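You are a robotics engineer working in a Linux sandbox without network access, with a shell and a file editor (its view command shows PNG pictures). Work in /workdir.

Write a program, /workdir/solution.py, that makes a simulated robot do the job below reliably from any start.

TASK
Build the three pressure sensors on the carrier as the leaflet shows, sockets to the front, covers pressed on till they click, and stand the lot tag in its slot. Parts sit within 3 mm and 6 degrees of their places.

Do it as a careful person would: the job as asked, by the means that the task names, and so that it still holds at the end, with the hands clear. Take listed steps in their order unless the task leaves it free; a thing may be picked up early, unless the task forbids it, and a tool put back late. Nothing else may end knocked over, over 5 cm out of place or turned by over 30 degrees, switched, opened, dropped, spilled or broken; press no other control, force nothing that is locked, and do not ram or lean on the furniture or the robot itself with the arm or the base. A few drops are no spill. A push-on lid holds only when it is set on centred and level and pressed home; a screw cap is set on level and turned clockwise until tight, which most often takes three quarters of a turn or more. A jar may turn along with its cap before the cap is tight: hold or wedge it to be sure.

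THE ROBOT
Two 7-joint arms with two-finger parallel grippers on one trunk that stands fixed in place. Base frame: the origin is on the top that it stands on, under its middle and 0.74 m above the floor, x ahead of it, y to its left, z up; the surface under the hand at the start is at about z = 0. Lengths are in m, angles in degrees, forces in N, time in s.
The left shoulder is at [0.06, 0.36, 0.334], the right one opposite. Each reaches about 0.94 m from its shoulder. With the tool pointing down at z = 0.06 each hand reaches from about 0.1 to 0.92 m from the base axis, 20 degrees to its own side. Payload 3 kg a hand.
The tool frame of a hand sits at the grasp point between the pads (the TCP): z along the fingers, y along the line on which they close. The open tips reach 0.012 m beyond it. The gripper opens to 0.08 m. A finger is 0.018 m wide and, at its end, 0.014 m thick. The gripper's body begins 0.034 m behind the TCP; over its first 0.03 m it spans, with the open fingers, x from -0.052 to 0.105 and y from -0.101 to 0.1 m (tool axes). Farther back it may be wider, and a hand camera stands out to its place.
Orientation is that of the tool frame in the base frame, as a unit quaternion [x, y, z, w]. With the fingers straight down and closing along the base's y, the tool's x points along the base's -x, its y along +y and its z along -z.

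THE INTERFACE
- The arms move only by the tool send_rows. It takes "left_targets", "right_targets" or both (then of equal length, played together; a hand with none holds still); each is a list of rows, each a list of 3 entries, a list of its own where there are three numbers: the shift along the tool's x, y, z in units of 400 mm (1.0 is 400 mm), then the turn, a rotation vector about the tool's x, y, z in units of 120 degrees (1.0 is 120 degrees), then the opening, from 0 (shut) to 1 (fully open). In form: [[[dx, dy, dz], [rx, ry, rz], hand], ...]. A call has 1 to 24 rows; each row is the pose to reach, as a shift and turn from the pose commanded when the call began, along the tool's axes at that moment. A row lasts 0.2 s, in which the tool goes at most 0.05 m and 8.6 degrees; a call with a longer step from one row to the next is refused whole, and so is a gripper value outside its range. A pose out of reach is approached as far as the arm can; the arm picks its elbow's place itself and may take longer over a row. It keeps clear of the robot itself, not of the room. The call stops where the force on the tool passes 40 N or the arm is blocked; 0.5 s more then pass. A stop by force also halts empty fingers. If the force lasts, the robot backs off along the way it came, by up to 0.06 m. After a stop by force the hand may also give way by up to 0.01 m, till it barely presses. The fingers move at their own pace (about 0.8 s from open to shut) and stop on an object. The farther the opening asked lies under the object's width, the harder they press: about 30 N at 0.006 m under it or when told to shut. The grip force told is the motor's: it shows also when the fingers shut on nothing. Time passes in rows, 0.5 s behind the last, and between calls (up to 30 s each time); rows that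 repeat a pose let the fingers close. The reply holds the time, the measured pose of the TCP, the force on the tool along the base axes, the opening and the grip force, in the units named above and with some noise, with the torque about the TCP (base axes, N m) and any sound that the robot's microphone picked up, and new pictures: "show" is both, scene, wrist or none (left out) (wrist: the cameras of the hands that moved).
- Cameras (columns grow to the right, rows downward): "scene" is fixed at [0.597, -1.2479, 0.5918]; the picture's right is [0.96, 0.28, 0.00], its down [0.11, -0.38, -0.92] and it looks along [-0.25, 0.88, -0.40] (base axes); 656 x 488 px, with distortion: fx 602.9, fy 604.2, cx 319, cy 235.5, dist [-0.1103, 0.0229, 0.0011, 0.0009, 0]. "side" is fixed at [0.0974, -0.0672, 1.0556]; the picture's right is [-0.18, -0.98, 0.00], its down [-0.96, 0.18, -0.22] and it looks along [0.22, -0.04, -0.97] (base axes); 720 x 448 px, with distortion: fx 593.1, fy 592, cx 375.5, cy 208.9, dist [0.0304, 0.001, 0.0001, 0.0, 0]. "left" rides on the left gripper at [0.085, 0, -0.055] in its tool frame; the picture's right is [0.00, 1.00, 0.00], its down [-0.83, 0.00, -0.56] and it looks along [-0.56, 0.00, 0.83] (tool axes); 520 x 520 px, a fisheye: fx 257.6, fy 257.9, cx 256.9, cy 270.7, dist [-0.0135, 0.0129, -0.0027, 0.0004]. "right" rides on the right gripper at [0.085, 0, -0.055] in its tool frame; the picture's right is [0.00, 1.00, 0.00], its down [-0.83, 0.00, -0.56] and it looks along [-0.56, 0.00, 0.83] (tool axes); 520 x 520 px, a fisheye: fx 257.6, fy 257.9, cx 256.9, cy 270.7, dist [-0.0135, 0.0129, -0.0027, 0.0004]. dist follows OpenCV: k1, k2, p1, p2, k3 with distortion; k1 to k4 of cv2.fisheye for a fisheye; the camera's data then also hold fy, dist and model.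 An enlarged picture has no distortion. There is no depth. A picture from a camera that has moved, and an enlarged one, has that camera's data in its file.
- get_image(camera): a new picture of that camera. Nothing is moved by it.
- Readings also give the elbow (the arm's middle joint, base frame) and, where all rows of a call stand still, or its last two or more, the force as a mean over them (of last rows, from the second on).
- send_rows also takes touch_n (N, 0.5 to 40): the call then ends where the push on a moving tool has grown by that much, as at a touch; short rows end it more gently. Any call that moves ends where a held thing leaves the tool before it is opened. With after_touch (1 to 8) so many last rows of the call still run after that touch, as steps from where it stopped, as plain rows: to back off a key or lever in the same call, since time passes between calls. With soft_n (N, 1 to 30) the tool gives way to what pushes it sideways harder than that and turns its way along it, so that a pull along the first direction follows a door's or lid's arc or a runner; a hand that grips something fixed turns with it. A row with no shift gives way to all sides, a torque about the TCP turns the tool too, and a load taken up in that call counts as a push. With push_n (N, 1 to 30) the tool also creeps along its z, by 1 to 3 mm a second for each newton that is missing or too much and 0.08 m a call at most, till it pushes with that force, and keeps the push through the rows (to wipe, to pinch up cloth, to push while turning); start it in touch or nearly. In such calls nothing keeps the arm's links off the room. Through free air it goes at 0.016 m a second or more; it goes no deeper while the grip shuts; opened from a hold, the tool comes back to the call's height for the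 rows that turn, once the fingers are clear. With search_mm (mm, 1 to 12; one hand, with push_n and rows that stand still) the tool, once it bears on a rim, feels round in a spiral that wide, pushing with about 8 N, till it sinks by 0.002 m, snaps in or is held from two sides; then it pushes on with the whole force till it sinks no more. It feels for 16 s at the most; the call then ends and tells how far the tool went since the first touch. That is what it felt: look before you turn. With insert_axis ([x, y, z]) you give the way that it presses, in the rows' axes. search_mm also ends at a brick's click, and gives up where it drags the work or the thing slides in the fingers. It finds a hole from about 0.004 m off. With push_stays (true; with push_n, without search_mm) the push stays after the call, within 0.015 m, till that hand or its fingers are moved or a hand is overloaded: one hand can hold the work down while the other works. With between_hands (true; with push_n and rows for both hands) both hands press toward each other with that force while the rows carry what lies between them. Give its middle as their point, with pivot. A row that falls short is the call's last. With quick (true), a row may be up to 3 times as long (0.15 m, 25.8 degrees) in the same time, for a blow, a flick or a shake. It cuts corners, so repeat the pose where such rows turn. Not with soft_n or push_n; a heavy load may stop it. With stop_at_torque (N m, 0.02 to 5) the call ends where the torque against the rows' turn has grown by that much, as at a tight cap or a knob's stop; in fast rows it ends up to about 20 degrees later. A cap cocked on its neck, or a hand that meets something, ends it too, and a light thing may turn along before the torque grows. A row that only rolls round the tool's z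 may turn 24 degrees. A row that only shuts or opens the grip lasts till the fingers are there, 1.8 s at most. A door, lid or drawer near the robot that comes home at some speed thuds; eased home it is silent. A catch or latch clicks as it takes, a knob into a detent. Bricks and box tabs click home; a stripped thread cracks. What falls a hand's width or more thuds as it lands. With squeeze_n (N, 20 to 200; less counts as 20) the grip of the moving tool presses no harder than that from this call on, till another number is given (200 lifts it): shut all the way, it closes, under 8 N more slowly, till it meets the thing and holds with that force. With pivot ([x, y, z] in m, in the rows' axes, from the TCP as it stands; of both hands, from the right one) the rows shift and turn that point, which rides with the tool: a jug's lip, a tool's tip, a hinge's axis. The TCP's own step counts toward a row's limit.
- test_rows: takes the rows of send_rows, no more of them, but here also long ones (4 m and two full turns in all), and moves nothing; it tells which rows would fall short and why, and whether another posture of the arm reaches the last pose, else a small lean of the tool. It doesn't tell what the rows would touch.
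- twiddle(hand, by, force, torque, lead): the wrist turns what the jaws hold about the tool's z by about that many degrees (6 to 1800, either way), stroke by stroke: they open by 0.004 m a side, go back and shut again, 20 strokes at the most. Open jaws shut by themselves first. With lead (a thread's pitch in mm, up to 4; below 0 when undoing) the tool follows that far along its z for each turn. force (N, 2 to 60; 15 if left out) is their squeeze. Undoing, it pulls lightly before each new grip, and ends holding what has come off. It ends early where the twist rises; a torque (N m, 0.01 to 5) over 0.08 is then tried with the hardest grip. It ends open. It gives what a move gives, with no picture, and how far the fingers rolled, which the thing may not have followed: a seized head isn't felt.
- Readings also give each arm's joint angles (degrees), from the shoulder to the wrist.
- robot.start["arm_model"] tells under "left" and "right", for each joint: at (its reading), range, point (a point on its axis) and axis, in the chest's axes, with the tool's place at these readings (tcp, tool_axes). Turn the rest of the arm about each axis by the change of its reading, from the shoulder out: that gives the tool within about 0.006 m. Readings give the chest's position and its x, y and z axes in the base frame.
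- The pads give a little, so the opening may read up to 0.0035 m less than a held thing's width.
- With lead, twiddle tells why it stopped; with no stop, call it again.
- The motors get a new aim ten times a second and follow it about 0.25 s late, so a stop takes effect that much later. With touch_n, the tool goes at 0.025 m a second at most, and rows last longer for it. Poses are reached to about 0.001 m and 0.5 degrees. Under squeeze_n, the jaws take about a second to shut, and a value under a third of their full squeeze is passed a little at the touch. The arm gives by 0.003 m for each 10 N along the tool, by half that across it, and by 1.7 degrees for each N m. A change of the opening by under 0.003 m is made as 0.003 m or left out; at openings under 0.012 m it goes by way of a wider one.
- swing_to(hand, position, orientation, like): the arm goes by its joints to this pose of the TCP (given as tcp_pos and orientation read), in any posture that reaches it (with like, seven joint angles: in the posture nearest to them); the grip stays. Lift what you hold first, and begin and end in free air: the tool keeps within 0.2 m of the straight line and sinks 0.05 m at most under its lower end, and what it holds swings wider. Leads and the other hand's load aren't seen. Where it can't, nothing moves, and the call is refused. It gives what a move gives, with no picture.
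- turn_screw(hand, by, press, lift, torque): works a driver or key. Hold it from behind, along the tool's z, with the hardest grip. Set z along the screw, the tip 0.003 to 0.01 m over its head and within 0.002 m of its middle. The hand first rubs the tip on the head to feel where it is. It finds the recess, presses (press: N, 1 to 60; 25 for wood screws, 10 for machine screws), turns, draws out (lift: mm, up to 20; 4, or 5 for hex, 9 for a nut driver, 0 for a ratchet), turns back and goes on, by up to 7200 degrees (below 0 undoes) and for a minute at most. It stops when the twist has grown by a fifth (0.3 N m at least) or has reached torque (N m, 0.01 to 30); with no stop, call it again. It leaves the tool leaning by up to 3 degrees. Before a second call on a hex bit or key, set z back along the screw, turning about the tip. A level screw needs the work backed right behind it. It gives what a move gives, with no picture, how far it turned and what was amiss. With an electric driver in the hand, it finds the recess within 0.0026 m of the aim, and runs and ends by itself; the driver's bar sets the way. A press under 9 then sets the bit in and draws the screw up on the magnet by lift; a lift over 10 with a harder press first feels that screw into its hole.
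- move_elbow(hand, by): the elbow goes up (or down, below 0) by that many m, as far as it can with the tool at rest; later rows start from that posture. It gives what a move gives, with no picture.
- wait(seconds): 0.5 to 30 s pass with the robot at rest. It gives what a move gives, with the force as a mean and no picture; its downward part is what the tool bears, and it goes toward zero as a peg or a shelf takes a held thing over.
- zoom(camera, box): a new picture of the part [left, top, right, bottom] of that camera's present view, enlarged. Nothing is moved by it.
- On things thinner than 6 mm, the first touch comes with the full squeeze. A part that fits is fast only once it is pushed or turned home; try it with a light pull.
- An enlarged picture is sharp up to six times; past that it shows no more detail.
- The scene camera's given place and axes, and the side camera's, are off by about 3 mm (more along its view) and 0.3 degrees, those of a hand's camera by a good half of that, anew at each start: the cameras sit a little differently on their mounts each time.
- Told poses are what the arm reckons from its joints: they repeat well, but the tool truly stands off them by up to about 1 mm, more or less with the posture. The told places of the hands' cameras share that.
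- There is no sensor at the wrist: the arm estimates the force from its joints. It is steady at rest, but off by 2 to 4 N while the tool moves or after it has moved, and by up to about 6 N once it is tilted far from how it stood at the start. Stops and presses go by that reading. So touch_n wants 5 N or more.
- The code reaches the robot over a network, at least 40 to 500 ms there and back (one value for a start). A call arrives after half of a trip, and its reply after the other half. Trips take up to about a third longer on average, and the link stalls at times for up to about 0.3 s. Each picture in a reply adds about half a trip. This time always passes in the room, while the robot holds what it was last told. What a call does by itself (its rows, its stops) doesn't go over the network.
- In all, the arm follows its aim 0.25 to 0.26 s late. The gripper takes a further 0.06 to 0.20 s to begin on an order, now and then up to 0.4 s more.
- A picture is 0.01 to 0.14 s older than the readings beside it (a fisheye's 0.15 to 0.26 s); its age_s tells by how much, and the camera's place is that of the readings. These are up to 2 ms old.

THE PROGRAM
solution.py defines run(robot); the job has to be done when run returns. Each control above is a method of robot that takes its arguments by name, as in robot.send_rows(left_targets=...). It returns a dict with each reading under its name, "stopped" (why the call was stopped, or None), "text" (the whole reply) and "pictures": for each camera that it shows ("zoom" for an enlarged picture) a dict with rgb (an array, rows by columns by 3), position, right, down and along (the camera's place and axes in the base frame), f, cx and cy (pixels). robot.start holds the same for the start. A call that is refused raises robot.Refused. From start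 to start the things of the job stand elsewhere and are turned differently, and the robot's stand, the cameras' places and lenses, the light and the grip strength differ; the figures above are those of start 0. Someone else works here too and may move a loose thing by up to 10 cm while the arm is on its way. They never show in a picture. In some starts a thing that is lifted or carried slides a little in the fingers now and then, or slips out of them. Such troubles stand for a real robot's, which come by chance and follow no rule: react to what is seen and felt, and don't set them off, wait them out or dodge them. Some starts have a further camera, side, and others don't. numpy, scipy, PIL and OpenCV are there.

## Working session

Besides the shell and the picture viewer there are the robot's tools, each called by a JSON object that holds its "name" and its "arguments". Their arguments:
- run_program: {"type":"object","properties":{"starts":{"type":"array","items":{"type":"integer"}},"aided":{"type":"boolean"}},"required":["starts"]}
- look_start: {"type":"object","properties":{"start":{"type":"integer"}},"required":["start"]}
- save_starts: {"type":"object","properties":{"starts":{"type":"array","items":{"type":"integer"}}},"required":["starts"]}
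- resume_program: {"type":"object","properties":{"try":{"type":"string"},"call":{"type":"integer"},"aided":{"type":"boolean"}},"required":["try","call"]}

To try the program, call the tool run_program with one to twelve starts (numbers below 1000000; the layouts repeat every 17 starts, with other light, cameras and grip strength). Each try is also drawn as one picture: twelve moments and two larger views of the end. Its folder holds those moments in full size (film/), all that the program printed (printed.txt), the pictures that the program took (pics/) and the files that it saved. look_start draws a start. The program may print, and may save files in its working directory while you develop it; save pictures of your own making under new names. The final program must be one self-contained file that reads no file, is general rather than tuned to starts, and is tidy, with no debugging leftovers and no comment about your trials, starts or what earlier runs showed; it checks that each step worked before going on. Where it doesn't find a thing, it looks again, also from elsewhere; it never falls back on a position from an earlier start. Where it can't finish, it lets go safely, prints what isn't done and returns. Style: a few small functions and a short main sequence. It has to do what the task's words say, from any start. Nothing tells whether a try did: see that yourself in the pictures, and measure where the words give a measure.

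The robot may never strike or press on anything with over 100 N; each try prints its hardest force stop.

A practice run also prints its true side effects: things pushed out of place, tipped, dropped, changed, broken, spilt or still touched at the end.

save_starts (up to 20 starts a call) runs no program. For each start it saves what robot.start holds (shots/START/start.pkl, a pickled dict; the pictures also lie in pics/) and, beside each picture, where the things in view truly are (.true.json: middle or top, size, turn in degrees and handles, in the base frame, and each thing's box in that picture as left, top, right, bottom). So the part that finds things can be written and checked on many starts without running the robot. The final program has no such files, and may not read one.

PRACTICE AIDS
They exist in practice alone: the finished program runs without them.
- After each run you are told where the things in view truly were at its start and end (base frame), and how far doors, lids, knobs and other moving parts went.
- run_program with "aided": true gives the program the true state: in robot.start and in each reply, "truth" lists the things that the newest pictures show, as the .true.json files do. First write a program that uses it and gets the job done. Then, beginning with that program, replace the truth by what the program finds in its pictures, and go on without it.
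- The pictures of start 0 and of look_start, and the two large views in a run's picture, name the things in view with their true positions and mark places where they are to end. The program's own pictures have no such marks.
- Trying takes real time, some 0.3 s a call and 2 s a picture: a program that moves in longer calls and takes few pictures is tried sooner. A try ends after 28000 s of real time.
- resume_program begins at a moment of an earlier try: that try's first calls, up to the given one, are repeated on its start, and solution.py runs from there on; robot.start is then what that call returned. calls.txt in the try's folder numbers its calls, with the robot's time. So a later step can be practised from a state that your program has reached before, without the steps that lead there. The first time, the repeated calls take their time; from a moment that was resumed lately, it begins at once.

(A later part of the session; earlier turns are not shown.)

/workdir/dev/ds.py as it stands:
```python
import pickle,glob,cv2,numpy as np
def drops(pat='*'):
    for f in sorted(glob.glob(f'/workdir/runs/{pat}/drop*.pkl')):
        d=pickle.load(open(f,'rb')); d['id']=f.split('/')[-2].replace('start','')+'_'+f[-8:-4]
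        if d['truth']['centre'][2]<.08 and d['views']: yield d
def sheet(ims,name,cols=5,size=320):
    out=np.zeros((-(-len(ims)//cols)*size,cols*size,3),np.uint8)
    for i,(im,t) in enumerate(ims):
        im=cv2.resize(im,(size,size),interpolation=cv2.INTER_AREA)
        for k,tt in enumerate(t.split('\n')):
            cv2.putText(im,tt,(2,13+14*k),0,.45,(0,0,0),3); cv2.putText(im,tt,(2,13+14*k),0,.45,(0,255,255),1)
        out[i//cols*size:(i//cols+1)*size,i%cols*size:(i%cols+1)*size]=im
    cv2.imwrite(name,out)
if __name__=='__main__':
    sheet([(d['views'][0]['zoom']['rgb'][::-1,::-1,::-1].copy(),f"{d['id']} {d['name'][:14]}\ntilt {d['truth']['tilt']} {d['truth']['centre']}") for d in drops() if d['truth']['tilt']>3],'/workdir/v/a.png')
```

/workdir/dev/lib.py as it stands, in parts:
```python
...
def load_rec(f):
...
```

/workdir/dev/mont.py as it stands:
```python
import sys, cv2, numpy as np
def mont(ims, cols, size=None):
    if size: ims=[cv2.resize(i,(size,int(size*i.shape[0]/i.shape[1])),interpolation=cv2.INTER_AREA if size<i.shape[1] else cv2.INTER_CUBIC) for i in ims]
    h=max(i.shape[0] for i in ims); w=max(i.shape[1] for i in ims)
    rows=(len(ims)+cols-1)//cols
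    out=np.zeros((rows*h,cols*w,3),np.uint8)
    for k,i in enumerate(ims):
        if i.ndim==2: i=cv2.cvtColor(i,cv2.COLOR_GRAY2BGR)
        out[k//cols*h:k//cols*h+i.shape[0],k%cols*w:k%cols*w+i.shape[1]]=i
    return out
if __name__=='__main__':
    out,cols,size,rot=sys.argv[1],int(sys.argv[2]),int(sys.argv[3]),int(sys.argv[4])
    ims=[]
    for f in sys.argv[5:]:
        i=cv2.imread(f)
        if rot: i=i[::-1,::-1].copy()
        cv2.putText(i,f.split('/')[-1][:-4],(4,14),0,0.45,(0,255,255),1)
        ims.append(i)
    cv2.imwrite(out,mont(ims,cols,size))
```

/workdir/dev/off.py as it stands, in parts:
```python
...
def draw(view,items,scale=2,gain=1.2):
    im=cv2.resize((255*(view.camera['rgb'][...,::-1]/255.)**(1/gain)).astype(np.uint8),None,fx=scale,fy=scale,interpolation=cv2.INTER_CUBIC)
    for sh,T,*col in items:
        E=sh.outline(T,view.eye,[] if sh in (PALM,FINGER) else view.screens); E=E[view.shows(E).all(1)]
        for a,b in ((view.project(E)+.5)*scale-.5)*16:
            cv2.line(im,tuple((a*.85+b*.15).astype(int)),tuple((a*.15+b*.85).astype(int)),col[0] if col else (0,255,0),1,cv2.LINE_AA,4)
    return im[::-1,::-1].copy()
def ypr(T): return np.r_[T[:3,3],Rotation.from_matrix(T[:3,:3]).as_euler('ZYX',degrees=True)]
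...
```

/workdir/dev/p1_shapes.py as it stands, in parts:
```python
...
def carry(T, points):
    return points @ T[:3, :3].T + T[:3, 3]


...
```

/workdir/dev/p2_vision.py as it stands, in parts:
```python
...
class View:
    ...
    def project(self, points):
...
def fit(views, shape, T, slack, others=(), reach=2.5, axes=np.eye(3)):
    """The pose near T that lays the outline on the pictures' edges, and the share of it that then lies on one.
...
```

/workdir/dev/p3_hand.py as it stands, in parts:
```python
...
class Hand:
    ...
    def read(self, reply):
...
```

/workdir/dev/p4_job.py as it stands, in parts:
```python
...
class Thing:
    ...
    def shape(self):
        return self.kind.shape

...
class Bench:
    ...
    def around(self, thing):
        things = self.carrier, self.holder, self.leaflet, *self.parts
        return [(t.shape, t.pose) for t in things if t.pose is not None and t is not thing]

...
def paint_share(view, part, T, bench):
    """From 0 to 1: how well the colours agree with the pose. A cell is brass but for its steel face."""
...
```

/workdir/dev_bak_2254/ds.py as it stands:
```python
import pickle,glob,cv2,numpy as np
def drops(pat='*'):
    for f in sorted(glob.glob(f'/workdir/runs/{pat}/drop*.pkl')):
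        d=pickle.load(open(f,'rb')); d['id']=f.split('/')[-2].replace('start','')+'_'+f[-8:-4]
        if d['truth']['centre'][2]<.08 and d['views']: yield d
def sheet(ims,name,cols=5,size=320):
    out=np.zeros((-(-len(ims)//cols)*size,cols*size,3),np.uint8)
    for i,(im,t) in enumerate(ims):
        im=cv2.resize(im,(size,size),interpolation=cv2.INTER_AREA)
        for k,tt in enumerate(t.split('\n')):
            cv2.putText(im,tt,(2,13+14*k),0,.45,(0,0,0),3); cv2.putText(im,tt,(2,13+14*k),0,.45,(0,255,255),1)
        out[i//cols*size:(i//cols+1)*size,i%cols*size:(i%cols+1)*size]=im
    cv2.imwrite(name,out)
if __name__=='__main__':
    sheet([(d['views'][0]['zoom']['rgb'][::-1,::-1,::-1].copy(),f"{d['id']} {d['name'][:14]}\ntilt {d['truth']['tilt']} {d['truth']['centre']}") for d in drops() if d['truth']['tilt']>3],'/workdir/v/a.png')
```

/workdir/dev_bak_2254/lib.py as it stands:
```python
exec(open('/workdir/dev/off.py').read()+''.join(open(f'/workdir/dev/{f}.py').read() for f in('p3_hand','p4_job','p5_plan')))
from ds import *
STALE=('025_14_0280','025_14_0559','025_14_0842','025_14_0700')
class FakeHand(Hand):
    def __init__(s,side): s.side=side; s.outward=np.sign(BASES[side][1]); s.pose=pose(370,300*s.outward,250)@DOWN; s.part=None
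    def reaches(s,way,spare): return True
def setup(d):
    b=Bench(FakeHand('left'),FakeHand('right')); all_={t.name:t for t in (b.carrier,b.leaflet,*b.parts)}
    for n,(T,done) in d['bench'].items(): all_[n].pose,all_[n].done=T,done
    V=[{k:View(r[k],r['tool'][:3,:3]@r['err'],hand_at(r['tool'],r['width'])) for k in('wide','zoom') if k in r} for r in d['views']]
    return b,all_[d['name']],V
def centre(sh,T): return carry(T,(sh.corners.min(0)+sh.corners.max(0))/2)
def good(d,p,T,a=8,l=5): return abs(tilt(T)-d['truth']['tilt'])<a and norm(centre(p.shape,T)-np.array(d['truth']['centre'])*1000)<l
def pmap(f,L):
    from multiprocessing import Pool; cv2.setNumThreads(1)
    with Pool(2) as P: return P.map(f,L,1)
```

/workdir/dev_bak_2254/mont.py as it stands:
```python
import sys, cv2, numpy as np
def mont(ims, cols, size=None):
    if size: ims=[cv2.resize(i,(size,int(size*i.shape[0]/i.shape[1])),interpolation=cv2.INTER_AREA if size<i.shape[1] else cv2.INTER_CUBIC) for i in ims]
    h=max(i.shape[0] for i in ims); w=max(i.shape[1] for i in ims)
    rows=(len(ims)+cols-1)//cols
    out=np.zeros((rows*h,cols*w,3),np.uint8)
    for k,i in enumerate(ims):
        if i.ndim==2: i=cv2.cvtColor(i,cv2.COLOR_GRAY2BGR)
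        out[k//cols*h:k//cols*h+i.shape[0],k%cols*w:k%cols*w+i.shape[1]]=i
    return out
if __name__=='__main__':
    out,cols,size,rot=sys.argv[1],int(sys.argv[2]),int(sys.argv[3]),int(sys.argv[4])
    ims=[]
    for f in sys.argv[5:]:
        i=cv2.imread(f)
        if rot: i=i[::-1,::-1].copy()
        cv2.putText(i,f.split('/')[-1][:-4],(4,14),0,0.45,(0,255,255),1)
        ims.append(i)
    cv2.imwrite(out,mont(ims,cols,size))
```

{"name": "run_program", "arguments": {"starts": [2,4,6,13,0,3], "aided": true}}

```text
start 2: the program ran to its end; ended at 856 s after 574 calls; force stops 0; side effects: none; picture: runs/028_start2/film.png
truly, at the start (base frame, m): lot tag middle [0.341, -0.326, 0.027], turned -89.0 degrees; white sensor housing middle [0.211, 0.295, 0.014], turned -100.0 degrees; pressure cell middle [0.192, -0.258, 0.01], turned -89.0 degrees; red sensor board middle [0.275, -0.401, 0.02], turned -89.0 degrees; black sensor housing middle [0.212, 0.382, 0.014], turned -115.0 degrees; pressure cell middle [0.193, -0.328, 0.01], turned -89.0 degrees; green sensor board middle [0.273, -0.253, 0.02], turned -89.0 degrees; blue sensor housing middle [0.201, 0.206, 0.014], turned -116.0 degrees; pressure cell middle [0.194, -0.398, 0.01], turned -89.0 degrees; yellow sensor board middle [0.274, -0.327, 0.02], turned -89.0 degrees; white sensor cover middle [0.516, 0.383, 0.005], turned -94.0 degrees; black sensor cover middle [0.407, 0.154, 0.005], turned -82.0 degrees; blue sensor cover middle [0.4, 0.257, 0.005], turned -115.0 degrees; leaflet middle [0.588, 0.029, 0.133], turned -88.0 degrees; sensor parts holder middle [0.251, -0.327, 0.008], turned -89.0 degrees
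truly, at the end (base frame, m): lot tag middle [0.341, -0.326, 0.027], turned -89.0 degrees; white sensor housing middle [0.278, 0.086, 0.022], turned -90.0 degrees; pressure cell middle [0.286, 0.086, 0.016], turned -120.0 degrees; red sensor board middle [0.285, 0.086, 0.028], turned -90.0 degrees; black sensor housing middle [0.278, -0.005, 0.022], turned -90.0 degrees; pressure cell middle [0.285, -0.005, 0.016], turned -121.0 degrees; green sensor board middle [0.285, -0.005, 0.028], turned -91.0 degrees; blue sensor housing middle [0.278, -0.095, 0.022], turned -90.0 degrees; pressure cell middle [0.285, -0.095, 0.016], turned -61.0 degrees; yellow sensor board middle [0.274, -0.327, 0.02], turned -89.0 degrees; white sensor cover middle [0.516, 0.383, 0.005], turned -94.0 degrees; black sensor cover middle [0.407, 0.154, 0.005], turned -82.0 degrees; blue sensor cover middle [0.4, 0.257, 0.005], turned -115.0 degrees; sensor parts holder middle [0.251, -0.327, 0.008], turned -89.0 degrees
blue housing: it is not where it was seen
red board: it is not in its seat
green board: it is not in its seat
green board: it is not where it was seen
green board: it is not where it was seen
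green board: it is not where it was seen
green board: it is not where it was seen
green board: it is not where it was seen
green board: it is not where it was seen
green board: it is not where it was seen
green board: it is not where it was seen
green board: it is not where it was seen
the green board could not be put in
Not done: green board, yellow board, white cover, black cover, blue cover, lot tag

start 4: the program ran to its end; ended at 1249 s after 769 calls; force stops 0; side effects: none; picture: runs/028_start4/film.png
truly, at the start (base frame, m): lot tag middle [0.344, -0.337, 0.027], turned -86.0 degrees; white sensor housing middle [0.173, 0.226, 0.014], turned -94.0 degrees; pressure cell middle [0.192, -0.277, 0.01], turned -86.0 degrees; red sensor board middle [0.282, -0.415, 0.02], turned -86.0 degrees; black sensor housing middle [0.256, 0.395, 0.014], turned -124.0 degrees; pressure cell middle [0.197, -0.347, 0.01], turned -86.0 degrees; green sensor board middle [0.272, -0.267, 0.02], turned -86.0 degrees; blue sensor housing middle [0.139, 0.119, 0.014], turned -60.0 degrees; pressure cell middle [0.201, -0.416, 0.01], turned -86.0 degrees; yellow sensor board middle [0.277, -0.341, 0.02], turned -86.0 degrees; white sensor cover middle [0.509, 0.303, 0.005], turned -70.0 degrees; black sensor cover middle [0.419, 0.163, 0.005], turned -61.0 degrees; blue sensor cover middle [0.402, 0.327, 0.005], turned -58.0 degrees; leaflet middle [0.629, -0.037, 0.133], turned -93.0 degrees; sensor parts holder middle [0.254, -0.343, 0.008], turned -86.0 degrees
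truly, at the end (base frame, m): lot tag middle [0.347, -0.336, 0.027], turned -86.0 degrees; white sensor housing middle [0.278, 0.085, 0.022], turned -90.0 degrees; pressure cell middle [0.394, 0.038, 0.009], turned -160.0 degrees; red sensor board middle [0.285, -0.414, 0.02], turned -86.0 degrees; black sensor housing middle [0.278, -0.005, 0.022], turned -90.0 degrees; pressure cell middle [0.201, -0.346, 0.01], turned -86.0 degrees; green sensor board middle [0.275, -0.267, 0.02], turned -86.0 degrees; blue sensor housing middle [0.278, -0.095, 0.022], turned -90.0 degrees; pressure cell middle [0.205, -0.416, 0.01], turned -86.0 degrees; yellow sensor board middle [0.28, -0.341, 0.02], turned -86.0 degrees; white sensor cover middle [0.509, 0.303, 0.005], turned -70.0 degrees; black sensor cover middle [0.419, 0.163, 0.005], turned -61.0 degrees; blue sensor cover middle [0.402, 0.327, 0.005], turned -58.0 degrees; sensor parts holder middle [0.258, -0.342, 0.008], turned -86.0 degrees
cell of the white housing: it is not between the fingers
cell of the white housing: it is not where it was seen
cell of the white housing: it is not where it was seen
cell of the white housing: it is not where it was seen
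cell of the white housing: it is not where it was seen
cell of the white housing: it is not where it was seen
cell of the white housing: it is not between the fingers
cell of the white housing: there was no room to grip it
cell of the white housing: there was no room to grip it
cell of the white housing: there was no room to grip it
the cell of the white housing could not be put in
Not done: cell of the white housing, cell of the black housing, cell of the blue housing, red board, green board, yellow board, white cover, black cover, blue cover, lot tag

start 6: the program ran to its end; ended at 711 s after 507 calls; force stops 0; side effects: none; picture: runs/028_start6/film.png
truly, at the start (base frame, m): lot tag middle [0.347, -0.393, 0.027], turned -104.0 degrees; white sensor housing middle [0.25, 0.311, 0.014], turned -77.0 degrees; pressure cell middle [0.219, -0.29, 0.01], turned -104.0 degrees; red sensor board middle [0.264, -0.449, 0.02], turned -104.0 degrees; black sensor housing middle [0.206, 0.42, 0.014], turned -88.0 degrees; pressure cell middle [0.203, -0.358, 0.01], turned -104.0 degrees; green sensor board middle [0.299, -0.305, 0.02], turned -104.0 degrees; blue sensor housing middle [0.243, 0.207, 0.014], turned -101.0 degrees; pressure cell middle [0.186, -0.426, 0.01], turned -104.0 degrees; yellow sensor board middle [0.282, -0.377, 0.02], turned -104.0 degrees; white sensor cover middle [0.369, 0.439, 0.005], turned -105.0 degrees; black sensor cover middle [0.411, 0.168, 0.005], turned -116.0 degrees; blue sensor cover middle [0.479, 0.306, 0.005], turned -80.0 degrees; leaflet middle [0.574, -0.119, 0.133], turned -93.0 degrees; sensor parts holder middle [0.259, -0.371, 0.008], turned -104.0 degrees
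truly, at the end (base frame, m): lot tag middle [0.347, -0.393, 0.027], turned -104.0 degrees; white sensor housing middle [0.278, 0.085, 0.022], turned -90.0 degrees; pressure cell middle [0.285, 0.086, 0.016], turned -135.0 degrees; red sensor board middle [0.285, 0.085, 0.028], turned -90.0 degrees; black sensor housing middle [0.278, -0.005, 0.022], turned -90.0 degrees; pressure cell middle [0.286, -0.005, 0.016], turned -120.0 degrees; green sensor board middle [0.299, -0.305, 0.02], turned -104.0 degrees; blue sensor housing middle [0.278, -0.094, 0.022], turned -90.0 degrees; pressure cell middle [0.285, -0.094, 0.016], turned -60.0 degrees; yellow sensor board middle [0.281, -0.377, 0.02], turned -104.0 degrees; white sensor cover middle [0.369, 0.439, 0.005], turned -105.0 degrees; black sensor cover middle [0.411, 0.168, 0.005], turned -116.0 degrees; blue sensor cover middle [0.479, 0.306, 0.005], turned -80.0 degrees; sensor parts holder middle [0.259, -0.371, 0.008], turned -104.0 degrees
red board: it is not between the fingers
red board: it is not in its seat
red board: it is not where it was seen
red board: it is not where it was seen
red board: it is not in its seat
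red board: it is not where it was seen
red board: it is not where it was seen
red board: it is not where it was seen
red board: it is not where it was seen
red board: it is not where it was seen
the red board could not be put in
Not done: red board, green board, yellow board, white cover, black cover, blue cover, lot tag

start 13: the program ran to its end; ended at 879 s after 537 calls; force stops 0; side effects: none; picture: runs/028_start13/film.png
truly, at the start (base frame, m): lot tag middle [0.356, -0.266, 0.027], turned -63.0 degrees; white sensor housing middle [0.208, 0.364, 0.014], turned -102.0 degrees; pressure cell middle [0.192, -0.27, 0.01], turned -63.0 degrees; red sensor board middle [0.329, -0.362, 0.02], turned -63.0 degrees; black sensor housing middle [0.293, 0.457, 0.014], turned -105.0 degrees; pressure cell middle [0.223, -0.332, 0.01], turned -63.0 degrees; green sensor board middle [0.263, -0.23, 0.02], turned -63.0 degrees; blue sensor housing middle [0.238, 0.278, 0.014], turned -97.0 degrees; pressure cell middle [0.254, -0.395, 0.01], turned -63.0 degrees; yellow sensor board middle [0.296, -0.296, 0.02], turned -63.0 degrees; white sensor cover middle [0.449, 0.472, 0.005], turned -71.0 degrees; black sensor cover middle [0.502, 0.204, 0.005], turned -91.0 degrees; blue sensor cover middle [0.488, 0.309, 0.005], turned -65.0 degrees; leaflet middle [0.587, -0.051, 0.133], turned -89.0 degrees; sensor parts holder middle [0.275, -0.306, 0.008], turned -63.0 degrees
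truly, at the end (base frame, m): lot tag middle [0.356, -0.266, 0.027], turned -63.0 degrees; white sensor housing middle [0.278, 0.135, 0.022], turned -90.0 degrees; pressure cell middle [0.286, 0.135, 0.016], turned -120.0 degrees; red sensor board middle [0.285, 0.135, 0.028], turned -90.0 degrees; black sensor housing middle [0.278, 0.045, 0.022], turned -90.0 degrees; pressure cell middle [0.286, 0.045, 0.016], turned -60.0 degrees; green sensor board middle [0.285, 0.044, 0.028], turned -90.0 degrees; blue sensor housing middle [0.278, -0.045, 0.022], turned -90.0 degrees; pressure cell middle [0.286, -0.045, 0.016], turned -60.0 degrees; yellow sensor board middle [0.296, -0.296, 0.02], turned -63.0 degrees; white sensor cover middle [0.449, 0.472, 0.005], turned -71.0 degrees; black sensor cover middle [0.502, 0.204, 0.005], turned -91.0 degrees; blue sensor cover middle [0.488, 0.309, 0.005], turned -65.0 degrees; sensor parts holder middle [0.275, -0.306, 0.008], turned -63.0 degrees
green board: it is not in its seat
green board: it is not where it was seen
green board: it is not where it was seen
green board: it is not where it was seen
green board: it is not where it was seen
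green board: it is not where it was seen
green board: it is not where it was seen
green board: it is not where it was seen
green board: it is not where it was seen
green board: it is not where it was seen
the green board could not be put in
Not done: green board, yellow board, white cover, black cover, blue cover, lot tag

start 0: the program ran to its end; ended at 616 s after 425 calls; force stops 0; side effects: none; picture: runs/028_start0/film.png
truly, at the start (base frame, m): lot tag middle [0.478, -0.402, 0.027], turned -89.0 degrees; white sensor housing middle [0.271, 0.202, 0.014], turned -97.0 degrees; pressure cell middle [0.329, -0.336, 0.01], turned -89.0 degrees; red sensor board middle [0.413, -0.478, 0.02], turned -89.0 degrees; black sensor housing middle [0.161, 0.237, 0.014], turned -118.0 degrees; pressure cell middle [0.33, -0.406, 0.01], turned -89.0 degrees; green sensor board middle [0.409, -0.33, 0.02], turned -89.0 degrees; blue sensor housing middle [0.149, 0.034, 0.014], turned -105.0 degrees; pressure cell middle [0.332, -0.476, 0.01], turned -89.0 degrees; yellow sensor board middle [0.411, -0.404, 0.02], turned -89.0 degrees; white sensor cover middle [0.404, 0.28, 0.005], turned -90.0 degrees; black sensor cover middle [0.306, 0.088, 0.005], turned -89.0 degrees; blue sensor cover middle [0.388, 0.182, 0.005], turned -92.0 degrees; leaflet middle [0.638, -0.168, 0.133], turned -89.0 degrees; sensor parts holder middle [0.388, -0.404, 0.008], turned -89.0 degrees
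truly, at the end (base frame, m): lot tag middle [0.285, -0.254, 0.029], turned 0.0 degrees; white sensor housing middle [0.278, -0.015, 0.022], turned -90.0 degrees; pressure cell middle [0.286, -0.015, 0.016], turned -90.0 degrees; red sensor board middle [0.286, -0.015, 0.028], turned -90.0 degrees; black sensor housing middle [0.278, -0.105, 0.022], turned -90.0 degrees; pressure cell middle [0.285, -0.105, 0.016], turned -73.0 degrees; green sensor board middle [0.285, -0.104, 0.028], turned -90.0 degrees; blue sensor housing middle [0.277, -0.195, 0.022], turned -90.0 degrees; pressure cell middle [0.284, -0.195, 0.016], turned -90.0 degrees; yellow sensor board middle [0.284, -0.196, 0.028], turned -90.0 degrees; white sensor cover middle [0.285, -0.015, 0.034], turned -90.0 degrees; black sensor cover middle [0.285, -0.105, 0.034], turned -90.0 degrees; blue sensor cover middle [0.284, -0.195, 0.034], turned -90.0 degrees; sensor parts holder middle [0.388, -0.404, 0.008], turned -89.0 degrees
black housing: it is not between the fingers
cell of the black housing: it is not between the fingers
red board: it is not between the fingers

start 3: the program ran to its end; ended at 911 s after 542 calls; force stops 0; side effects: none; picture: runs/028_start3/film.png
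truly, at the start (base frame, m): lot tag middle [0.386, -0.313, 0.027], turned -72.0 degrees; white sensor housing middle [0.173, 0.252, 0.014], turned -90.0 degrees; pressure cell middle [0.223, -0.293, 0.01], turned -72.0 degrees; red sensor board middle [0.345, -0.404, 0.02], turned -72.0 degrees; black sensor housing middle [0.26, 0.402, 0.014], turned -115.0 degrees; pressure cell middle [0.245, -0.36, 0.01], turned -72.0 degrees; green sensor board middle [0.299, -0.264, 0.02], turned -72.0 degrees; blue sensor housing middle [0.297, 0.223, 0.014], turned -81.0 degrees; pressure cell middle [0.267, -0.426, 0.01], turned -72.0 degrees; yellow sensor board middle [0.322, -0.334, 0.02], turned -72.0 degrees; white sensor cover middle [0.468, 0.39, 0.005], turned -93.0 degrees; black sensor cover middle [0.403, 0.184, 0.005], turned -90.0 degrees; blue sensor cover middle [0.483, 0.287, 0.005], turned -98.0 degrees; leaflet middle [0.558, 0.002, 0.133], turned -90.0 degrees; sensor parts holder middle [0.3, -0.341, 0.008], turned -72.0 degrees
truly, at the end (base frame, m): lot tag middle [0.386, -0.313, 0.027], turned -72.0 degrees; white sensor housing middle [0.278, 0.086, 0.022], turned -90.0 degrees; pressure cell middle [0.285, 0.086, 0.016], turned -134.0 degrees; red sensor board middle [0.285, 0.086, 0.028], turned -90.0 degrees; black sensor housing middle [0.278, -0.004, 0.022], turned -90.0 degrees; pressure cell middle [0.285, -0.004, 0.016], turned -60.0 degrees; green sensor board middle [0.285, -0.004, 0.028], turned -90.0 degrees; blue sensor housing middle [0.278, -0.095, 0.022], turned -90.0 degrees; pressure cell middle [0.285, -0.094, 0.016], turned -89.0 degrees; yellow sensor board middle [0.322, -0.334, 0.02], turned -72.0 degrees; white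 sensor cover middle [0.468, 0.39, 0.005], turned -93.0 degrees; black sensor cover middle [0.403, 0.184, 0.005], turned -90.0 degrees; blue sensor cover middle [0.483, 0.287, 0.005], turned -98.0 degrees; sensor parts holder middle [0.3, -0.341, 0.008], turned -72.0 degrees
red board: it is not in its seat
green board: it is not in its seat
green board: it is not where it was seen
green board: it is not where it was seen
green board: it is not where it was seen
green board: it is not where it was seen
green board: it is not where it was seen
green board: it is not where it was seen
green board: it is not where it was seen
green board: it is not where it was seen
green board: it is not where it was seen
the green board could not be put in
Not done: green board, yellow board, white cover, black cover, blue cover, lot tag
```

```bash
cd /workdir; python3 dev/rep.py 028 | cut -c1-900; grep -h -E "SEATED|sight (red|green|yell)" runs/028_start2/log.txt | cut -c1-150 | head -24; grep -n -A70 "SEATED white housing" runs/028_start4/log.txt | cut -c1-190 | grep -v "recog.*M -\?0.0"
```

```text
== 028_start0 t 616s elbow max|y| [ 223 -406  612] c229 min z [ -49 -118  524] c149
  . 
  c75 SLIP r0/0:1.52 . . . 
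  c165 SLIP r0/0:0.74 . . 
  c232 SLIP r0/0:0.96 . . . . . . . 
  cpu 73 wall 510
== 028_start2 t 856s elbow max|y| [ 219 -431  610] c267 min z [248 169 521] c89
  [c51 sight it is not where it was seen] r57/0:0.09 r0/0:1.67 . . . O5 . O5 . O5 . O3 [c281 put_in it is not in its seat] . O3 [c323 put_in it is not in its seat] r0/0:1.0 [c350 sight it is not where it was seen] r0/0:1.08 [c377 sight it is not where it was seen] r0/0:1.09 [c405 sight it is not where it was seen] r0/0:1.1 [c433 sight it is not where it was seen] r0/0:1.09 [c460 sight it is not where it was seen] r0/0:0.95 [c487 sight it is not where it was seen] r0/0:1.07 [c515 sight it is not where it was seen] r0/0:1.06 [c542 sight it is not where it was seen] r0/0:1.09 [c569 sight it is not where it was seen] 
  cpu 131 wall 672
== 028_start3 t 911s elbow max|y| [ 223 -436  607] c169 min z [ -36 -102  511] c236
  . . . O5 . O4 . O4 . [c241 put_in it is not in its seat] . O2 [c288 put_in it is not in its seat] r0/0:1.06 [c316 sight it is not where it was seen] r0/0:1.04 [c343 sight it is not where it was seen] r0/0:1.04 [c371 sight it is not where it was seen] r0/0:1.09 [c399 sight it is not where it was seen] r0/0:1.04 [c426 sight it is not where it was seen] r0/0:1.07 [c453 sight it is not where it was seen] r0/0:1.0 [c481 sight it is not where it was seen] r0/0:0.96 [c509 sight it is not where it was seen] r0/0:1.03 [c537 sight it is not where it was seen] 
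  cpu 117 wall 670
== 028_start4 t 1249s elbow max|y| [ -31 -407  644] c163 min z [280 199 512] c62
  . . . O5 
  c135 SLIP r90/90:0.23 r90/90:0.0 r80/0:0.43 r66/90:-0.0 r89/0:0.1 r180/90:0.06 r87/0:0.06 O92 [c202 sight it is not where it was seen] r79/0:0.35 r89/0:0.08 r90/90:0.3 r33/90:-0.0 r70/0:0.08 r154/0:0.1 r180/0:0.1 r79/0:0.35 O90 [c277 sight it is not where it was seen] r78/0:0.15 r139/0:0.12 r90/90:0.19 r27/90:-0.0 r67/0:0.14 r180/0:0.04 r71/0:0.07 r80/0:0.43 O90 [c352 sight it is not where it was seen] r82/0:0.27 r89/0:0.08 r34/90:-0.0 r90/90:0.23 r70/0:0.08 r68/0:0.08 r71/0:0.08 r80/0:0.44 O93 [c427 sight it is not where it was seen] r81/0:0.43 r180/0:0.09 r90/90:0.27 r34/90:-0.0 r76/0:0.22 r68/0:0.07 r90/0:0.09 r80/0:0.41 O90 [c502 sight it is not where it was seen] r79/0:0.39 r89/0:0.08 r90/90:0.24 r57/90:-0.0 r70/0:0.08 r90/0:0.04 r0/0:0.06 r80/0:0.38 O92 [c581 take it is not between the fingers] r90/0:0.06 r180/0:0.07 r80/0:0.24 r36/90:-0.0 r90/90:0.24 r0/0:0.55 [c636 SLIDE left [
  cpu 411 wall 1125
== 028_start6 t 711s elbow max|y| [ 228 -425  606] c206 min z [284 249 543] c82
  . . . O5 . O5 . O5 . O3 
  c231 SLIP r0/0:1.34 [c266 put_in it is not in its seat] r0/0:1.11 [c293 sight it is not where it was seen] r0/0:0.99 [c320 sight it is not where it was seen] r0/0:0.91 [c363 put_in it is not in its seat] r0/0:0.88 [c391 sight it is not where it was seen] r0/0:0.92 [c418 sight it is not where it was seen] r0/0:0.91 [c446 sight it is not where it was seen] r0/0:0.97 [c474 sight it is not where it was seen] r0/0:0.88 [c502 sight it is not where it was seen] 
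  cpu 116 wall 576
== 028_start13 t 878s elbow max|y| [207 402 623] c76 min z [-31 -91 496] c239
  . . . O5 . O5 . O4 . . O3 [c283 put_in it is not in its seat] r0/0:1.1 [c310 sight it is not where it was seen] r0/0:1.11 [c338 sight it is not where it was seen] r0/0:1.08 [c366 sight it is not where it was seen] r0/0:1.02 [c394 sight it is not where it was seen] r0/0:1.02 [c422 sight it is not where it was seen] r0/0:1.08 [c450 sight it is not where it was seen] r0/0:1.0 [c477 sight it is not where it was seen] r0/0:1.11 [c504 sight it is not where it was seen] r0/0:1.06 [c532 sight it is not where it was seen] 
  cpu 111 wall 656
170s c94  SEATED blue housing [ 0.4 -0.2 -0.  -0.2 -0.1 -0. ] 0.97 | est-true [ 2.1  0.1 -0.3] yaw 0.0 tilt 0
199s c114  SEATED black housing [ 0.2  0.   0.  -0.5 -0.1 -0.1] 0.95 | est-true [ 1.6  0.5 -0.1] yaw -1.0 tilt 0
226s c134  SEATED white housing [-0.   0.4  0.1 -0.2 -0.1 -0. ] 0.96 | est-true [ 1.2  0.7 -0. ] yaw 0.0 tilt 0
284s c173  SEATED cell of the white housing [0.4 0.5 0.  0.  0.4 1.1] 0.72 | est-true [-0.5  1.1 -0.3] yaw -30.0 tilt 0
338s c209  SEATED cell of the black housing [-0.4  0.5 -0.  -0.  -0.2 -1.7] 0.57 | est-true [-0.3  1.7  0.2] yaw -31.0 tilt 0
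393s c245  SEATED cell of the blue housing [-0.2  0.3 -0.  -0.   0.3  0.4] 0.64 | est-true [-0.1  1.5  0.2] yaw 29.0 tilt 0
400s c249  sight red board [ 275.2 -400.    13.1    0.8    0.     0. ] 0.79 | est-true [ 0.2  1.  -0.1] yaw 1.0 tilt 0
424s c265  sight red board [ 360.9 -500.    -0.1    0.4    0.2   -0.3] 0.76 | est-true [ 1.   1.1 -0.2] yaw 0.0 tilt 0
448s c281  NOT SEATED red board [ 0.2  0.2  0.3 -0.1  0.2 -0.1] 0.65 | est-true [0.4 1.  0.1] yaw 0.0 tilt 0
452s c287  SEATED red board [-0.1 -0.2  0.5  0.2  0.4 -0.8] 0.8 | est-true [0.1 0.7 0.1] yaw 0.0 tilt 0
459s c291  sight green board [ 272.9 -252.    13.1    0.8    0.     0. ] 0.78 | est-true [-0.1  1.  -0.1] yaw 1.0 tilt 0
483s c307  sight green board [ 420.5 -259.9    0.     0.2    0.1    0. ] 0.79 | est-true [ 0.5  0.1 -0.1] yaw 0.0 tilt 0
504s c323  NOT SEATED green board [ 0.7  0.2  0.1 -0.3  0.1  0.1] 0.75 | est-true [0.8 1.  0.1] yaw -1.0 tilt 0
510s c329  NOT SEATED green board [ 0.7  0.1 -0.1 -0.3  0.1  0.1] 0.74 | est-true [0.8 1.  0.1] yaw -1.0 tilt 0
539s c346  NOT SEATED green board [ 0.1  0.1  0.1 -0.4  0.1  0.2] 0.74 | est-true [0.2 1.  0.1] yaw -1.0 tilt 0
542s c350  sight green board [285.2  -4.   21.2  -0.9   0.    0. ] 0.25 | est-true [0.2 1.  0.1] yaw -1.0 tilt 0
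547s c356  NOT SEATED green board [ 0.3  0.2  0.2 -0.4  0.1  0.2] 0.77 | est-true [0.2 1.  0.1] yaw -1.0 tilt 0
576s c373  NOT SEATED green board [ 0.1  0.2  0.3 -0.4  0.1  0.2] 0.78 | est-true [0.2 0.9 0.2] yaw -1.0 tilt 0
580s c377  sight green board [285.2  -4.1  21.4  -0.9   0.    0. ] 0.29 | est-true [0.2 0.9 0.2] yaw -1.0 tilt 0
586s c384  NOT SEATED green board [ 0.1  0.2  0.3 -0.4  0.1  0.2] 0.76 | est-true [0.2 0.9 0.2] yaw -1.0 tilt 0
615s c401  NOT SEATED green board [ 0.2  0.1  0.9 -0.4  0.1  0.2] 0.76 | est-true [0.2 0.9 0.7] yaw -1.0 tilt 0
618s c405  sight green board [285.2  -4.1  21.8  -0.8   0.    0. ] 0.23 | est-true [0.2 0.9 0.7] yaw -1.0 tilt 0
624s c412  NOT SEATED green board [ 0.1  0.2  0.9 -0.4  0.1  0.2] 0.74 | est-true [0.2 0.9 0.7] yaw -1.0 tilt 0
653s c429  NOT SEATED green board [ 0.  -0.1  0.6 -0.4  0.1  0.2] 0.76 | est-true [0.2 0.8 0.7] yaw -1.0 tilt 0
40:177s c107  SEATED white housing [ 0.4  0.4 -0.2 -0.   0.1 -0.1] 0.94 | est-true [ 1.3 -0.9 -0. ] yaw 0.0 tilt 0
41-183s c111  grip cell of the white housing right OTHER land 5 tool [ 199 -274   22   34    0   45] w 18 38.23131885315053
42-188s c114  sight cell of the white housing [ 192.5 -277.7    6.     3.9   -0.    -0. ] 0.82 | est-true [ 0.5 -0.7  0.5] yaw 4.0 tilt 0
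43-195s c118  took cell of the white housing w 16.0 [  6.2   0.  -16.2 -39.7 -37.6  27. ]
44-205s c124  lower  -0.1 [-0.1  0.5 -0.1 -0.2  0.1  0.1] tool [ 407 -320   16    0    0   45] tilt 0 F [-1.1  1.8 -1.3] True
45-208s c127  grip cell of the white housing right direct tool [ 400 -320   16   89    0    0] w 18 30
46-214s c130  sight cell of the white housing [ 401.6 -320.3   -0.1  -30.6    0.1    0.3] 0.73 | est-true [ 1.5 -0.3  0.4] yaw -31.0 tilt 0
47-220s c134  took cell of the white housing w 15.8 [ -0.1   0.  -16.1 -90.2  -0.2  -0. ]
48-224s c135     send_rows STOP stopped in row 14 (right hand): the held thing left the tool; the commanded pose is now the measured one
49-224s c135   ! put_in it is not between the fingers
50-240s c150  recog cell of the white housing [396.  36.  10.] [ 394.3   42.7    9.1 -158.1   41.8  -90. ] tilt 90 M 0.23 | est-true [2.  0.5 0.1] yaw -70.0 tilt 90
52-266s c166  recog cell of the white housing [ 348. -344.   10.] [ 340.2 -334.8   35.   -76.1   46.7  -76. ] tilt 80 M 0.43 | est-true [147.6  12.5  25.8] yaw 4.0 tilt 0
54-289s c182  recog cell of the white housing [ 276. -324.   10.] [ 298.6 -330.    14.1  -92.5  -82.   -83.4] tilt 89 M 0.1 | est-true [106.1  17.3   4.2] yaw 4.0 tilt 0
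57-314s c199  grip cell of the white housing right OTHER land 92 tool [ 343 -330   45   94  -10   60] w 9 29.0
58-334s c202   ! sight it is not where it was seen
59-334s c202  sight cell of the white housing [ 340.2 -334.8   35.   -76.1   46.7  -76. ] 0.16 | est-true [147.6  12.5  25.8] yaw 4.0 tilt 0
60-334s c202  took cell of the white housing w 28.5 None
61-350s c217  recog cell of the white housing [ 352. -352.   10.] [ 340.7 -328.9   30.4   93.6    2.3   79. ] tilt 79 M 0.35 | est-true [148.1  18.4  21.3] yaw 4.0 tilt 0
63-378s c233  recog cell of the white housing [392.  40.  10.] [394.4  42.5   9.1  19.3 -41.8  90. ] tilt 90 M 0.3 | est-true [1.9 0.3 0.1] yaw -70.0 tilt 90
66-416s c257  recog cell of the white housing [ 264. -364.   10.] [ 299.8 -333.    24.6  118.3   14.8  158.8] tilt 154 M 0.1 | est-true [104.7  13.8  10.5] yaw 4.0 tilt 0
67-428s c265  recog cell of the white housing [ 279. -342.   14.] [ 298.7 -332.8   24.4   27.1   -0.   180. ] tilt 180 M 0.1 | est-true [101.7  14.2   9.9] yaw 4.0 tilt 0
68-442s c273  recog cell of the white housing [ 345. -337.   27.] [ 341.3 -335.3   30.8   84.9   39.7   76.2] tilt 79 M 0.35 | est-true [148.7  12.   21.6] yaw 4.0 tilt 0
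69-442s c274  grip cell of the white housing right OTHER land 90 tool [ 346 -342   38  -86    0   50] w 9 29.0
70-460s c277   ! sight it is not where it was seen
71-460s c277  sight cell of the white housing [ 341.3 -335.3   30.8   84.9   39.7   76.2] 0.04 | est-true [148.7  12.   21.6] yaw 4.0 tilt 0
72-460s c277  took cell of the white housing w 28.7 None
73-478s c292  recog cell of the white housing [ 352. -352.   10.] [ 343.3 -353.    25.4  107.2  -44.7   73.2] tilt 78 M 0.15 | est-true [150.7  -5.6  16.4] yaw 4.0 tilt 0
74-490s c300  recog cell of the white housing [ 304. -324.   10.] [ 296.  -332.7   24.1  133.5   27.4  148.3] tilt 139 M 0.12 | est-true [101.9  14.7  10.7] yaw 4.0 tilt 0
75-506s c308  recog cell of the white housing [392.  40.  10.] [394.5  42.6   9.1  22.2 -86.7  90. ] tilt 90 M 0.19 | est-true [2.2 0.4 0.1] yaw -70.0 tilt 90
77-531s c324  recog cell of the white housing [ 248. -328.   10.] [ 276.1 -331.8   19.3  -67.7  -66.4  -15.5] tilt 67 M 0.14 | est-true [78.7 19.3 11. ] yaw 4.0 tilt 0
80-570s c348  recog cell of the white housing [ 345. -337.   27.] [ 340.7 -337.4   34.2   85.5   39.6   77. ] tilt 80 M 0.43 | est-true [148.1   9.9  25. ] yaw 4.0 tilt 0
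81-570s c349  grip cell of the white housing right OTHER land 90 tool [ 346 -345   41  -86    0   50] w 9 29.0
82-589s c352   ! sight it is not where it was seen
83-589s c352  sight cell of the white housing [ 340.7 -337.4   34.2   85.5   39.6   77. ] 0.02 | est-true [148.1   9.9  25. ] yaw 4.0 tilt 0
84-589s c352  took cell of the white housing w 29.3 None
85-606s c367  recog cell of the white housing [ 352. -352.   10.] [ 341.8 -347.3   29.   100.8  -44.3   79. ] tilt 82 M 0.27 | est-true [149.3  -0.1  19.6] yaw 4.0 tilt 0
88-643s c391  recog cell of the white housing [396.  44.  10.] [394.3  42.5   9.1  21.5   0.9  90. ] tilt 90 M 0.23 | est-true [2.  0.3 0.1] yaw -70.0 tilt 90
92-693s c423  recog cell of the white housing [ 345. -337.   27.] [ 340.2 -338.5   36.3    2.    80.2   -2.1] tilt 80 M 0.44 | est-true [147.6   8.8  27. ] yaw 4.0 tilt 0
93-693s c424  grip cell of the white housing right OTHER land 93 tool [ 343 -332   46   94  -10   65] w 9 29.0
94-712s c427   ! sight it is not where it was seen
95-712s c427  sight cell of the white housing [ 340.2 -338.5   36.3    2.    80.2   -2.1] 0.22 | est-true [147.6   8.8  27. ] yaw 4.0 tilt 0
96-712s c427  took cell of the white housing w 29.3 None
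97-729s c442  recog cell of the white housing [ 352. -352.   10.] [ 341.2 -345.9   33.8  -77.1   42.6  -77.5] tilt 81 M 0.43 | est-true [148.6   1.5  24.5] yaw 4.0 tilt 0
99-756s c458  recog cell of the white housing [396.  44.  10.] [ 394.4   42.8    9.1 -163.7   23.5  -90. ] tilt 90 M 0.27 | est-true [1.7 0.5 0.1] yaw -70.0 tilt 90
101-779s c474  recog cell of the white housing [ 248. -328.   10.] [ 281.4 -338.9   38.5 -152.5  -57.9   62.6] tilt 76 M 0.22 | est-true [84.1 12.5 29.6] yaw 4.0 tilt 0
104-817s c498  recog cell of the white housing [ 345. -337.   27.] [ 341.5 -342.7   31.   -85.9   -0.4  -79.8] tilt 80 M 0.41 | est-true [149.    4.6  21.8] yaw 4.0 tilt 0
105-817s c499  grip cell of the white housing right OTHER land 90 tool [ 346 -356   41  -86    0   45] w 9 29.0
106-835s c502   ! sight it is not where it was seen
107-835s c502  sight cell of the white housing [ 341.2 -345.9   33.8  -77.1   42.6  -77.5] 0.08 | est-true [148.6   1.5  24.5] yaw 4.0 tilt 0
108-835s c502  took cell of the white housing w 29.1 None
109-852s c517  recog cell of the white housing [ 352. -352.   10.] [ 340.9 -337.5   32.7  -84.5    6.   -79. ] tilt 79 M 0.39 | est-true [148.3   9.8  23.6] yaw 4.0 tilt 0
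```

```bash
cd /workdir; cat > dev/t21.py <<'E'
exec(open('/workdir/dev/lib.py').read())
ims=[]
def show(V,p,T,b,k=5):
    for v in V:
        im=draw(v,[(p.shape,T)],k,1.2); h=len(im); r=h//8; u,w=h-(v.project(carry(T,p.shape.middle))*k).clip(r,h-r).astype(int); ims.append(im[w-r:w+r,u-r:u+r])
for f in sys.argv[1:]:
    d,b,p,V=load_rec('/workdir/runs/'+f+'.pkl'); T,m=d['result']; print(ypr(T),m,fit(V,p.shape,T,[.01]*6,b.around(p),.5)[1],paint_share(V[0],p,T,b)); show(V,p,T,b)
cv2.imwrite('/workdir/v/a.png',mont(ims,4,400))
E
rm -f v/a.png; OMP_NUM_THREADS=1 python3 dev/t21.py 028_start4/rec0150 028_start4/rec0166 025_start13/../028_start4/rec0233 028_start4/rec0474; python3 dev/mont.py v/b.png 3 500 0 runs/028_start2/d0323_seat.png runs/028_start2/d0281_seat.png runs/028_start2/d0350_sight.png;  grep -A60 "c581" runs/028_start4/log.txt | cut -c1-190 | grep -v "recog.*M -\?0.0"
```

```text
[ 394.29   42.71    9.1  -158.11   41.85  -90.  ] 0.2274031665764139 0.46348381786829096 1
[ 340.21 -334.83   35.01  -76.09   46.68  -76.01] 0.4271603193564098 0.9073538920761819 1
[394.38  42.55   9.1   19.29 -41.8   90.  ] 0.30471539939749476 0.5230492208722904 1
[ 281.36 -338.9    38.53 -152.46  -57.88   62.57] 0.22273576924824506 0.32464761214154314 1
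966s c581   ! take it is not between the fingers
966s c581  took cell of the white housing w 3.0 None
1007s c612  recog cell of the white housing [ 344. -339.   12.] [ 341.8 -337.    32.5   86.1   39.5   77.4] tilt 80 M 0.24 | est-true [145.2   9.3  23.3] yaw 4.0 tilt 0
1031s c628  recog cell of the white housing [396.  44.  10.] [394.4  42.6   9.1  21.5   1.1  90. ] tilt 90 M 0.24 | est-true [2.1 0.4 0.1] yaw -70.0 tilt 90
1044s c636  recog cell of the white housing [ 212. -416.   10.] [ 206.5 -416.8    5.1 -105.     0.    -0. ] tilt 0 M 0.55 | est-true [ 1.5 -0.8 -0.4] yaw 4.0 tilt 0
1044s c636   ! SLIDE left [371 433 331   0   0  10]
1044s c636   ! take there was no room to grip it
1044s c636  took cell of the white housing w 54.9 None
1068s c653  recog cell of the white housing [ 208. -348.   10.] [ 201.5 -347.4    6.6   53.3   -3.8   -0.6] tilt 4 M 0.32 | est-true [ 0.3 -1.6  1.1] yaw 4.0 tilt 0
1082s c661  recog cell of the white housing [ 212. -412.   10.] [ 206.3 -417.1    6.7 -105.4    0.     0. ] tilt 0 M 0.48 | est-true [ 1.3 -1.1  1.2] yaw 4.0 tilt 0
1106s c677  recog cell of the white housing [392.  40.  10.] [396.7  32.5   9.   19.   60.3 -90. ] tilt 90 M 0.26 | est-true [ 1.2 -1.3  0. ] yaw -70.0 tilt 90
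1123s c685  recog cell of the white housing [ 312. -340.   10.] [ 339.6 -321.3   27.2   97.1  -88.4   90. ] tilt 90 M 0.39 | est-true [143.1  25.2  17.2] yaw 4.0 tilt 0
1135s c693  recog cell of the white housing [ 356. -376.   10.] [ 341.2 -338.7   25.2   93.1   17.9   86.2] tilt 86 M 0.17 | est-true [144.7   7.7  15.5] yaw 4.0 tilt 0
1148s c701  recog cell of the white housing [ 356. -352.   10.] [ 340.3 -323.3   22.6   96.1   56.9   90. ] tilt 90 M 0.34 | est-true [143.8  23.2  12.6] yaw 4.0 tilt 0
1174s c717  recog cell of the white housing [ 279. -342.   14.] [ 286.7 -309.7   20.1    4.8  -89.    90. ] tilt 90 M 0.26 | est-true [86.1 31.8 10.1] yaw 4.0 tilt 0
1187s c725  recog cell of the white housing [ 345. -337.   27.] [ 338.9 -321.7   34.5  -88.3  -48.6  -84.4] tilt 86 M 0.32 | est-true [142.3  24.8  24.7] yaw 4.0 tilt 0
1187s c726     test hand would fall short: row 2, 3, 4, 5, 6, 7 (row 2: the arm would meet the other arm; short by 0.122 m an
1187s c727     test hand would fall short: row 2, 3, 4, 5, 6, 7 (row 2: the arm would meet the robot's body; short by 0.192 m
1187s c728     test hand would fall short: row 2, 3, 4, 5, 6, 7 (row 2: the arm would meet the other arm; short by 0.123 m an
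1187s c729     test hand would fall short: row 2, 3, 4, 5, 6, 7 (row 2: the arm would meet the other arm; short by 0.143 m an
1187s c730     test hand would fall short: row 2, 3, 4, 5 (row 2: the arm would meet the other arm; short by 0.125 m and 3.0 
1187s c731     test hand would fall short: row 2, 3, 4, 5 (row 2: the arm would meet the other arm; short by 0.123 m and 5.0 
1187s c732     test hand would fall short: row 2, 3, 4, 5 (row 2: the arm would meet the other arm; short by 0.123 m and 1.0 
1187s c733     test hand would fall short: row 2, 3, 4, 5 (row 2: the arm would meet the other arm; short by 0.128 m and 8.0 
1187s c734     test hand would fall short: row 2, 3, 4, 5 (row 2: the arm would meet the other arm; short by 0.107 m and 4.0 
1187s c735     test hand would fall short: row 2, 3, 4, 5 (row 2: the arm would meet the other arm; short by 0.139 m and 9.0 
1187s c736     test hand would fall short: row 2, 3, 4, 5 (row 2: the arm would meet the other arm; short by 0.146 m and 59.0
1187s c737     test hand would fall short: row 2, 3, 4, 5 (row 2: the arm would meet the robot's body; short by 0.202 m and 8
1187s c738     test hand would fall short: row 2, 3, 4, 5 (row 2: the arm would meet the other arm; short by 0.113 m and 5.0 
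1187s c739     test hand would fall short: row 2, 3, 4, 5 (row 2: the arm is stretched; short by 0.016 m and 1.0 degrees; no 
1187s c740     test hand would fall short: row 2, 3, 4, 5 (row 2: the arm would meet the other arm; short by 0.096 m and 39.0
1187s c741     test hand would fall short: row 2, 3, 4, 5 (row 2: the arm would meet the other arm; short by 0.193 m and 75.0
1187s c742     test hand would fall short: row 2, 3, 4, 5 (row 2: the arm would meet the robot's body; short by 0.208 m and 9
1187s c743     test hand would fall short: row 2, 3, 4, 5 (row 2: the arm would meet the robot's body; short by 0.195 m and 8
1187s c744     test hand would fall short: row 2, 3, 4, 5 (row 2: the arm would meet the other arm; short by 0.144 m and 8.0 
1187s c745     test hand would fall short: row 2, 3, 4, 5 (row 2: the arm would meet the other arm; short by 0.117 m and 26.0
1187s c746     test hand would fall short: row 2, 3, 4, 5 (row 2: the arm would meet the other arm; short by 0.126 m and 3.0 
1187s c747     test hand would fall short: row 2, 3, 4, 5 (row 2: the arm would meet the other arm; short by 0.123 m and 14.0
1187s c748     test hand would fall short: row 2, 3, 4, 5 (row 2: the arm would meet the other arm; short by 0.131 m and 15.0
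1187s c748   ! SLIDE right [ 370 -447  329    0    0   10]
1187s c748   ! take there was no room to grip it
1187s c748  took cell of the white housing w 80.0 None
1238s c765  recog cell of the white housing [ 212. -416.   10.] [ 206.8 -416.9    5.3  137.7   -0.     0. ] tilt 0 M 0.52 | est-true [ 1.8 -0.9 -0.2] yaw 4.0 tilt 0
1238s c765   ! SLIDE left [370 434 331   0   0  10]
1238s c765   ! take there was no room to grip it
1238s c765  took cell of the white housing w 80.0 None
1249s c769 cpu 411 wall 1125
```

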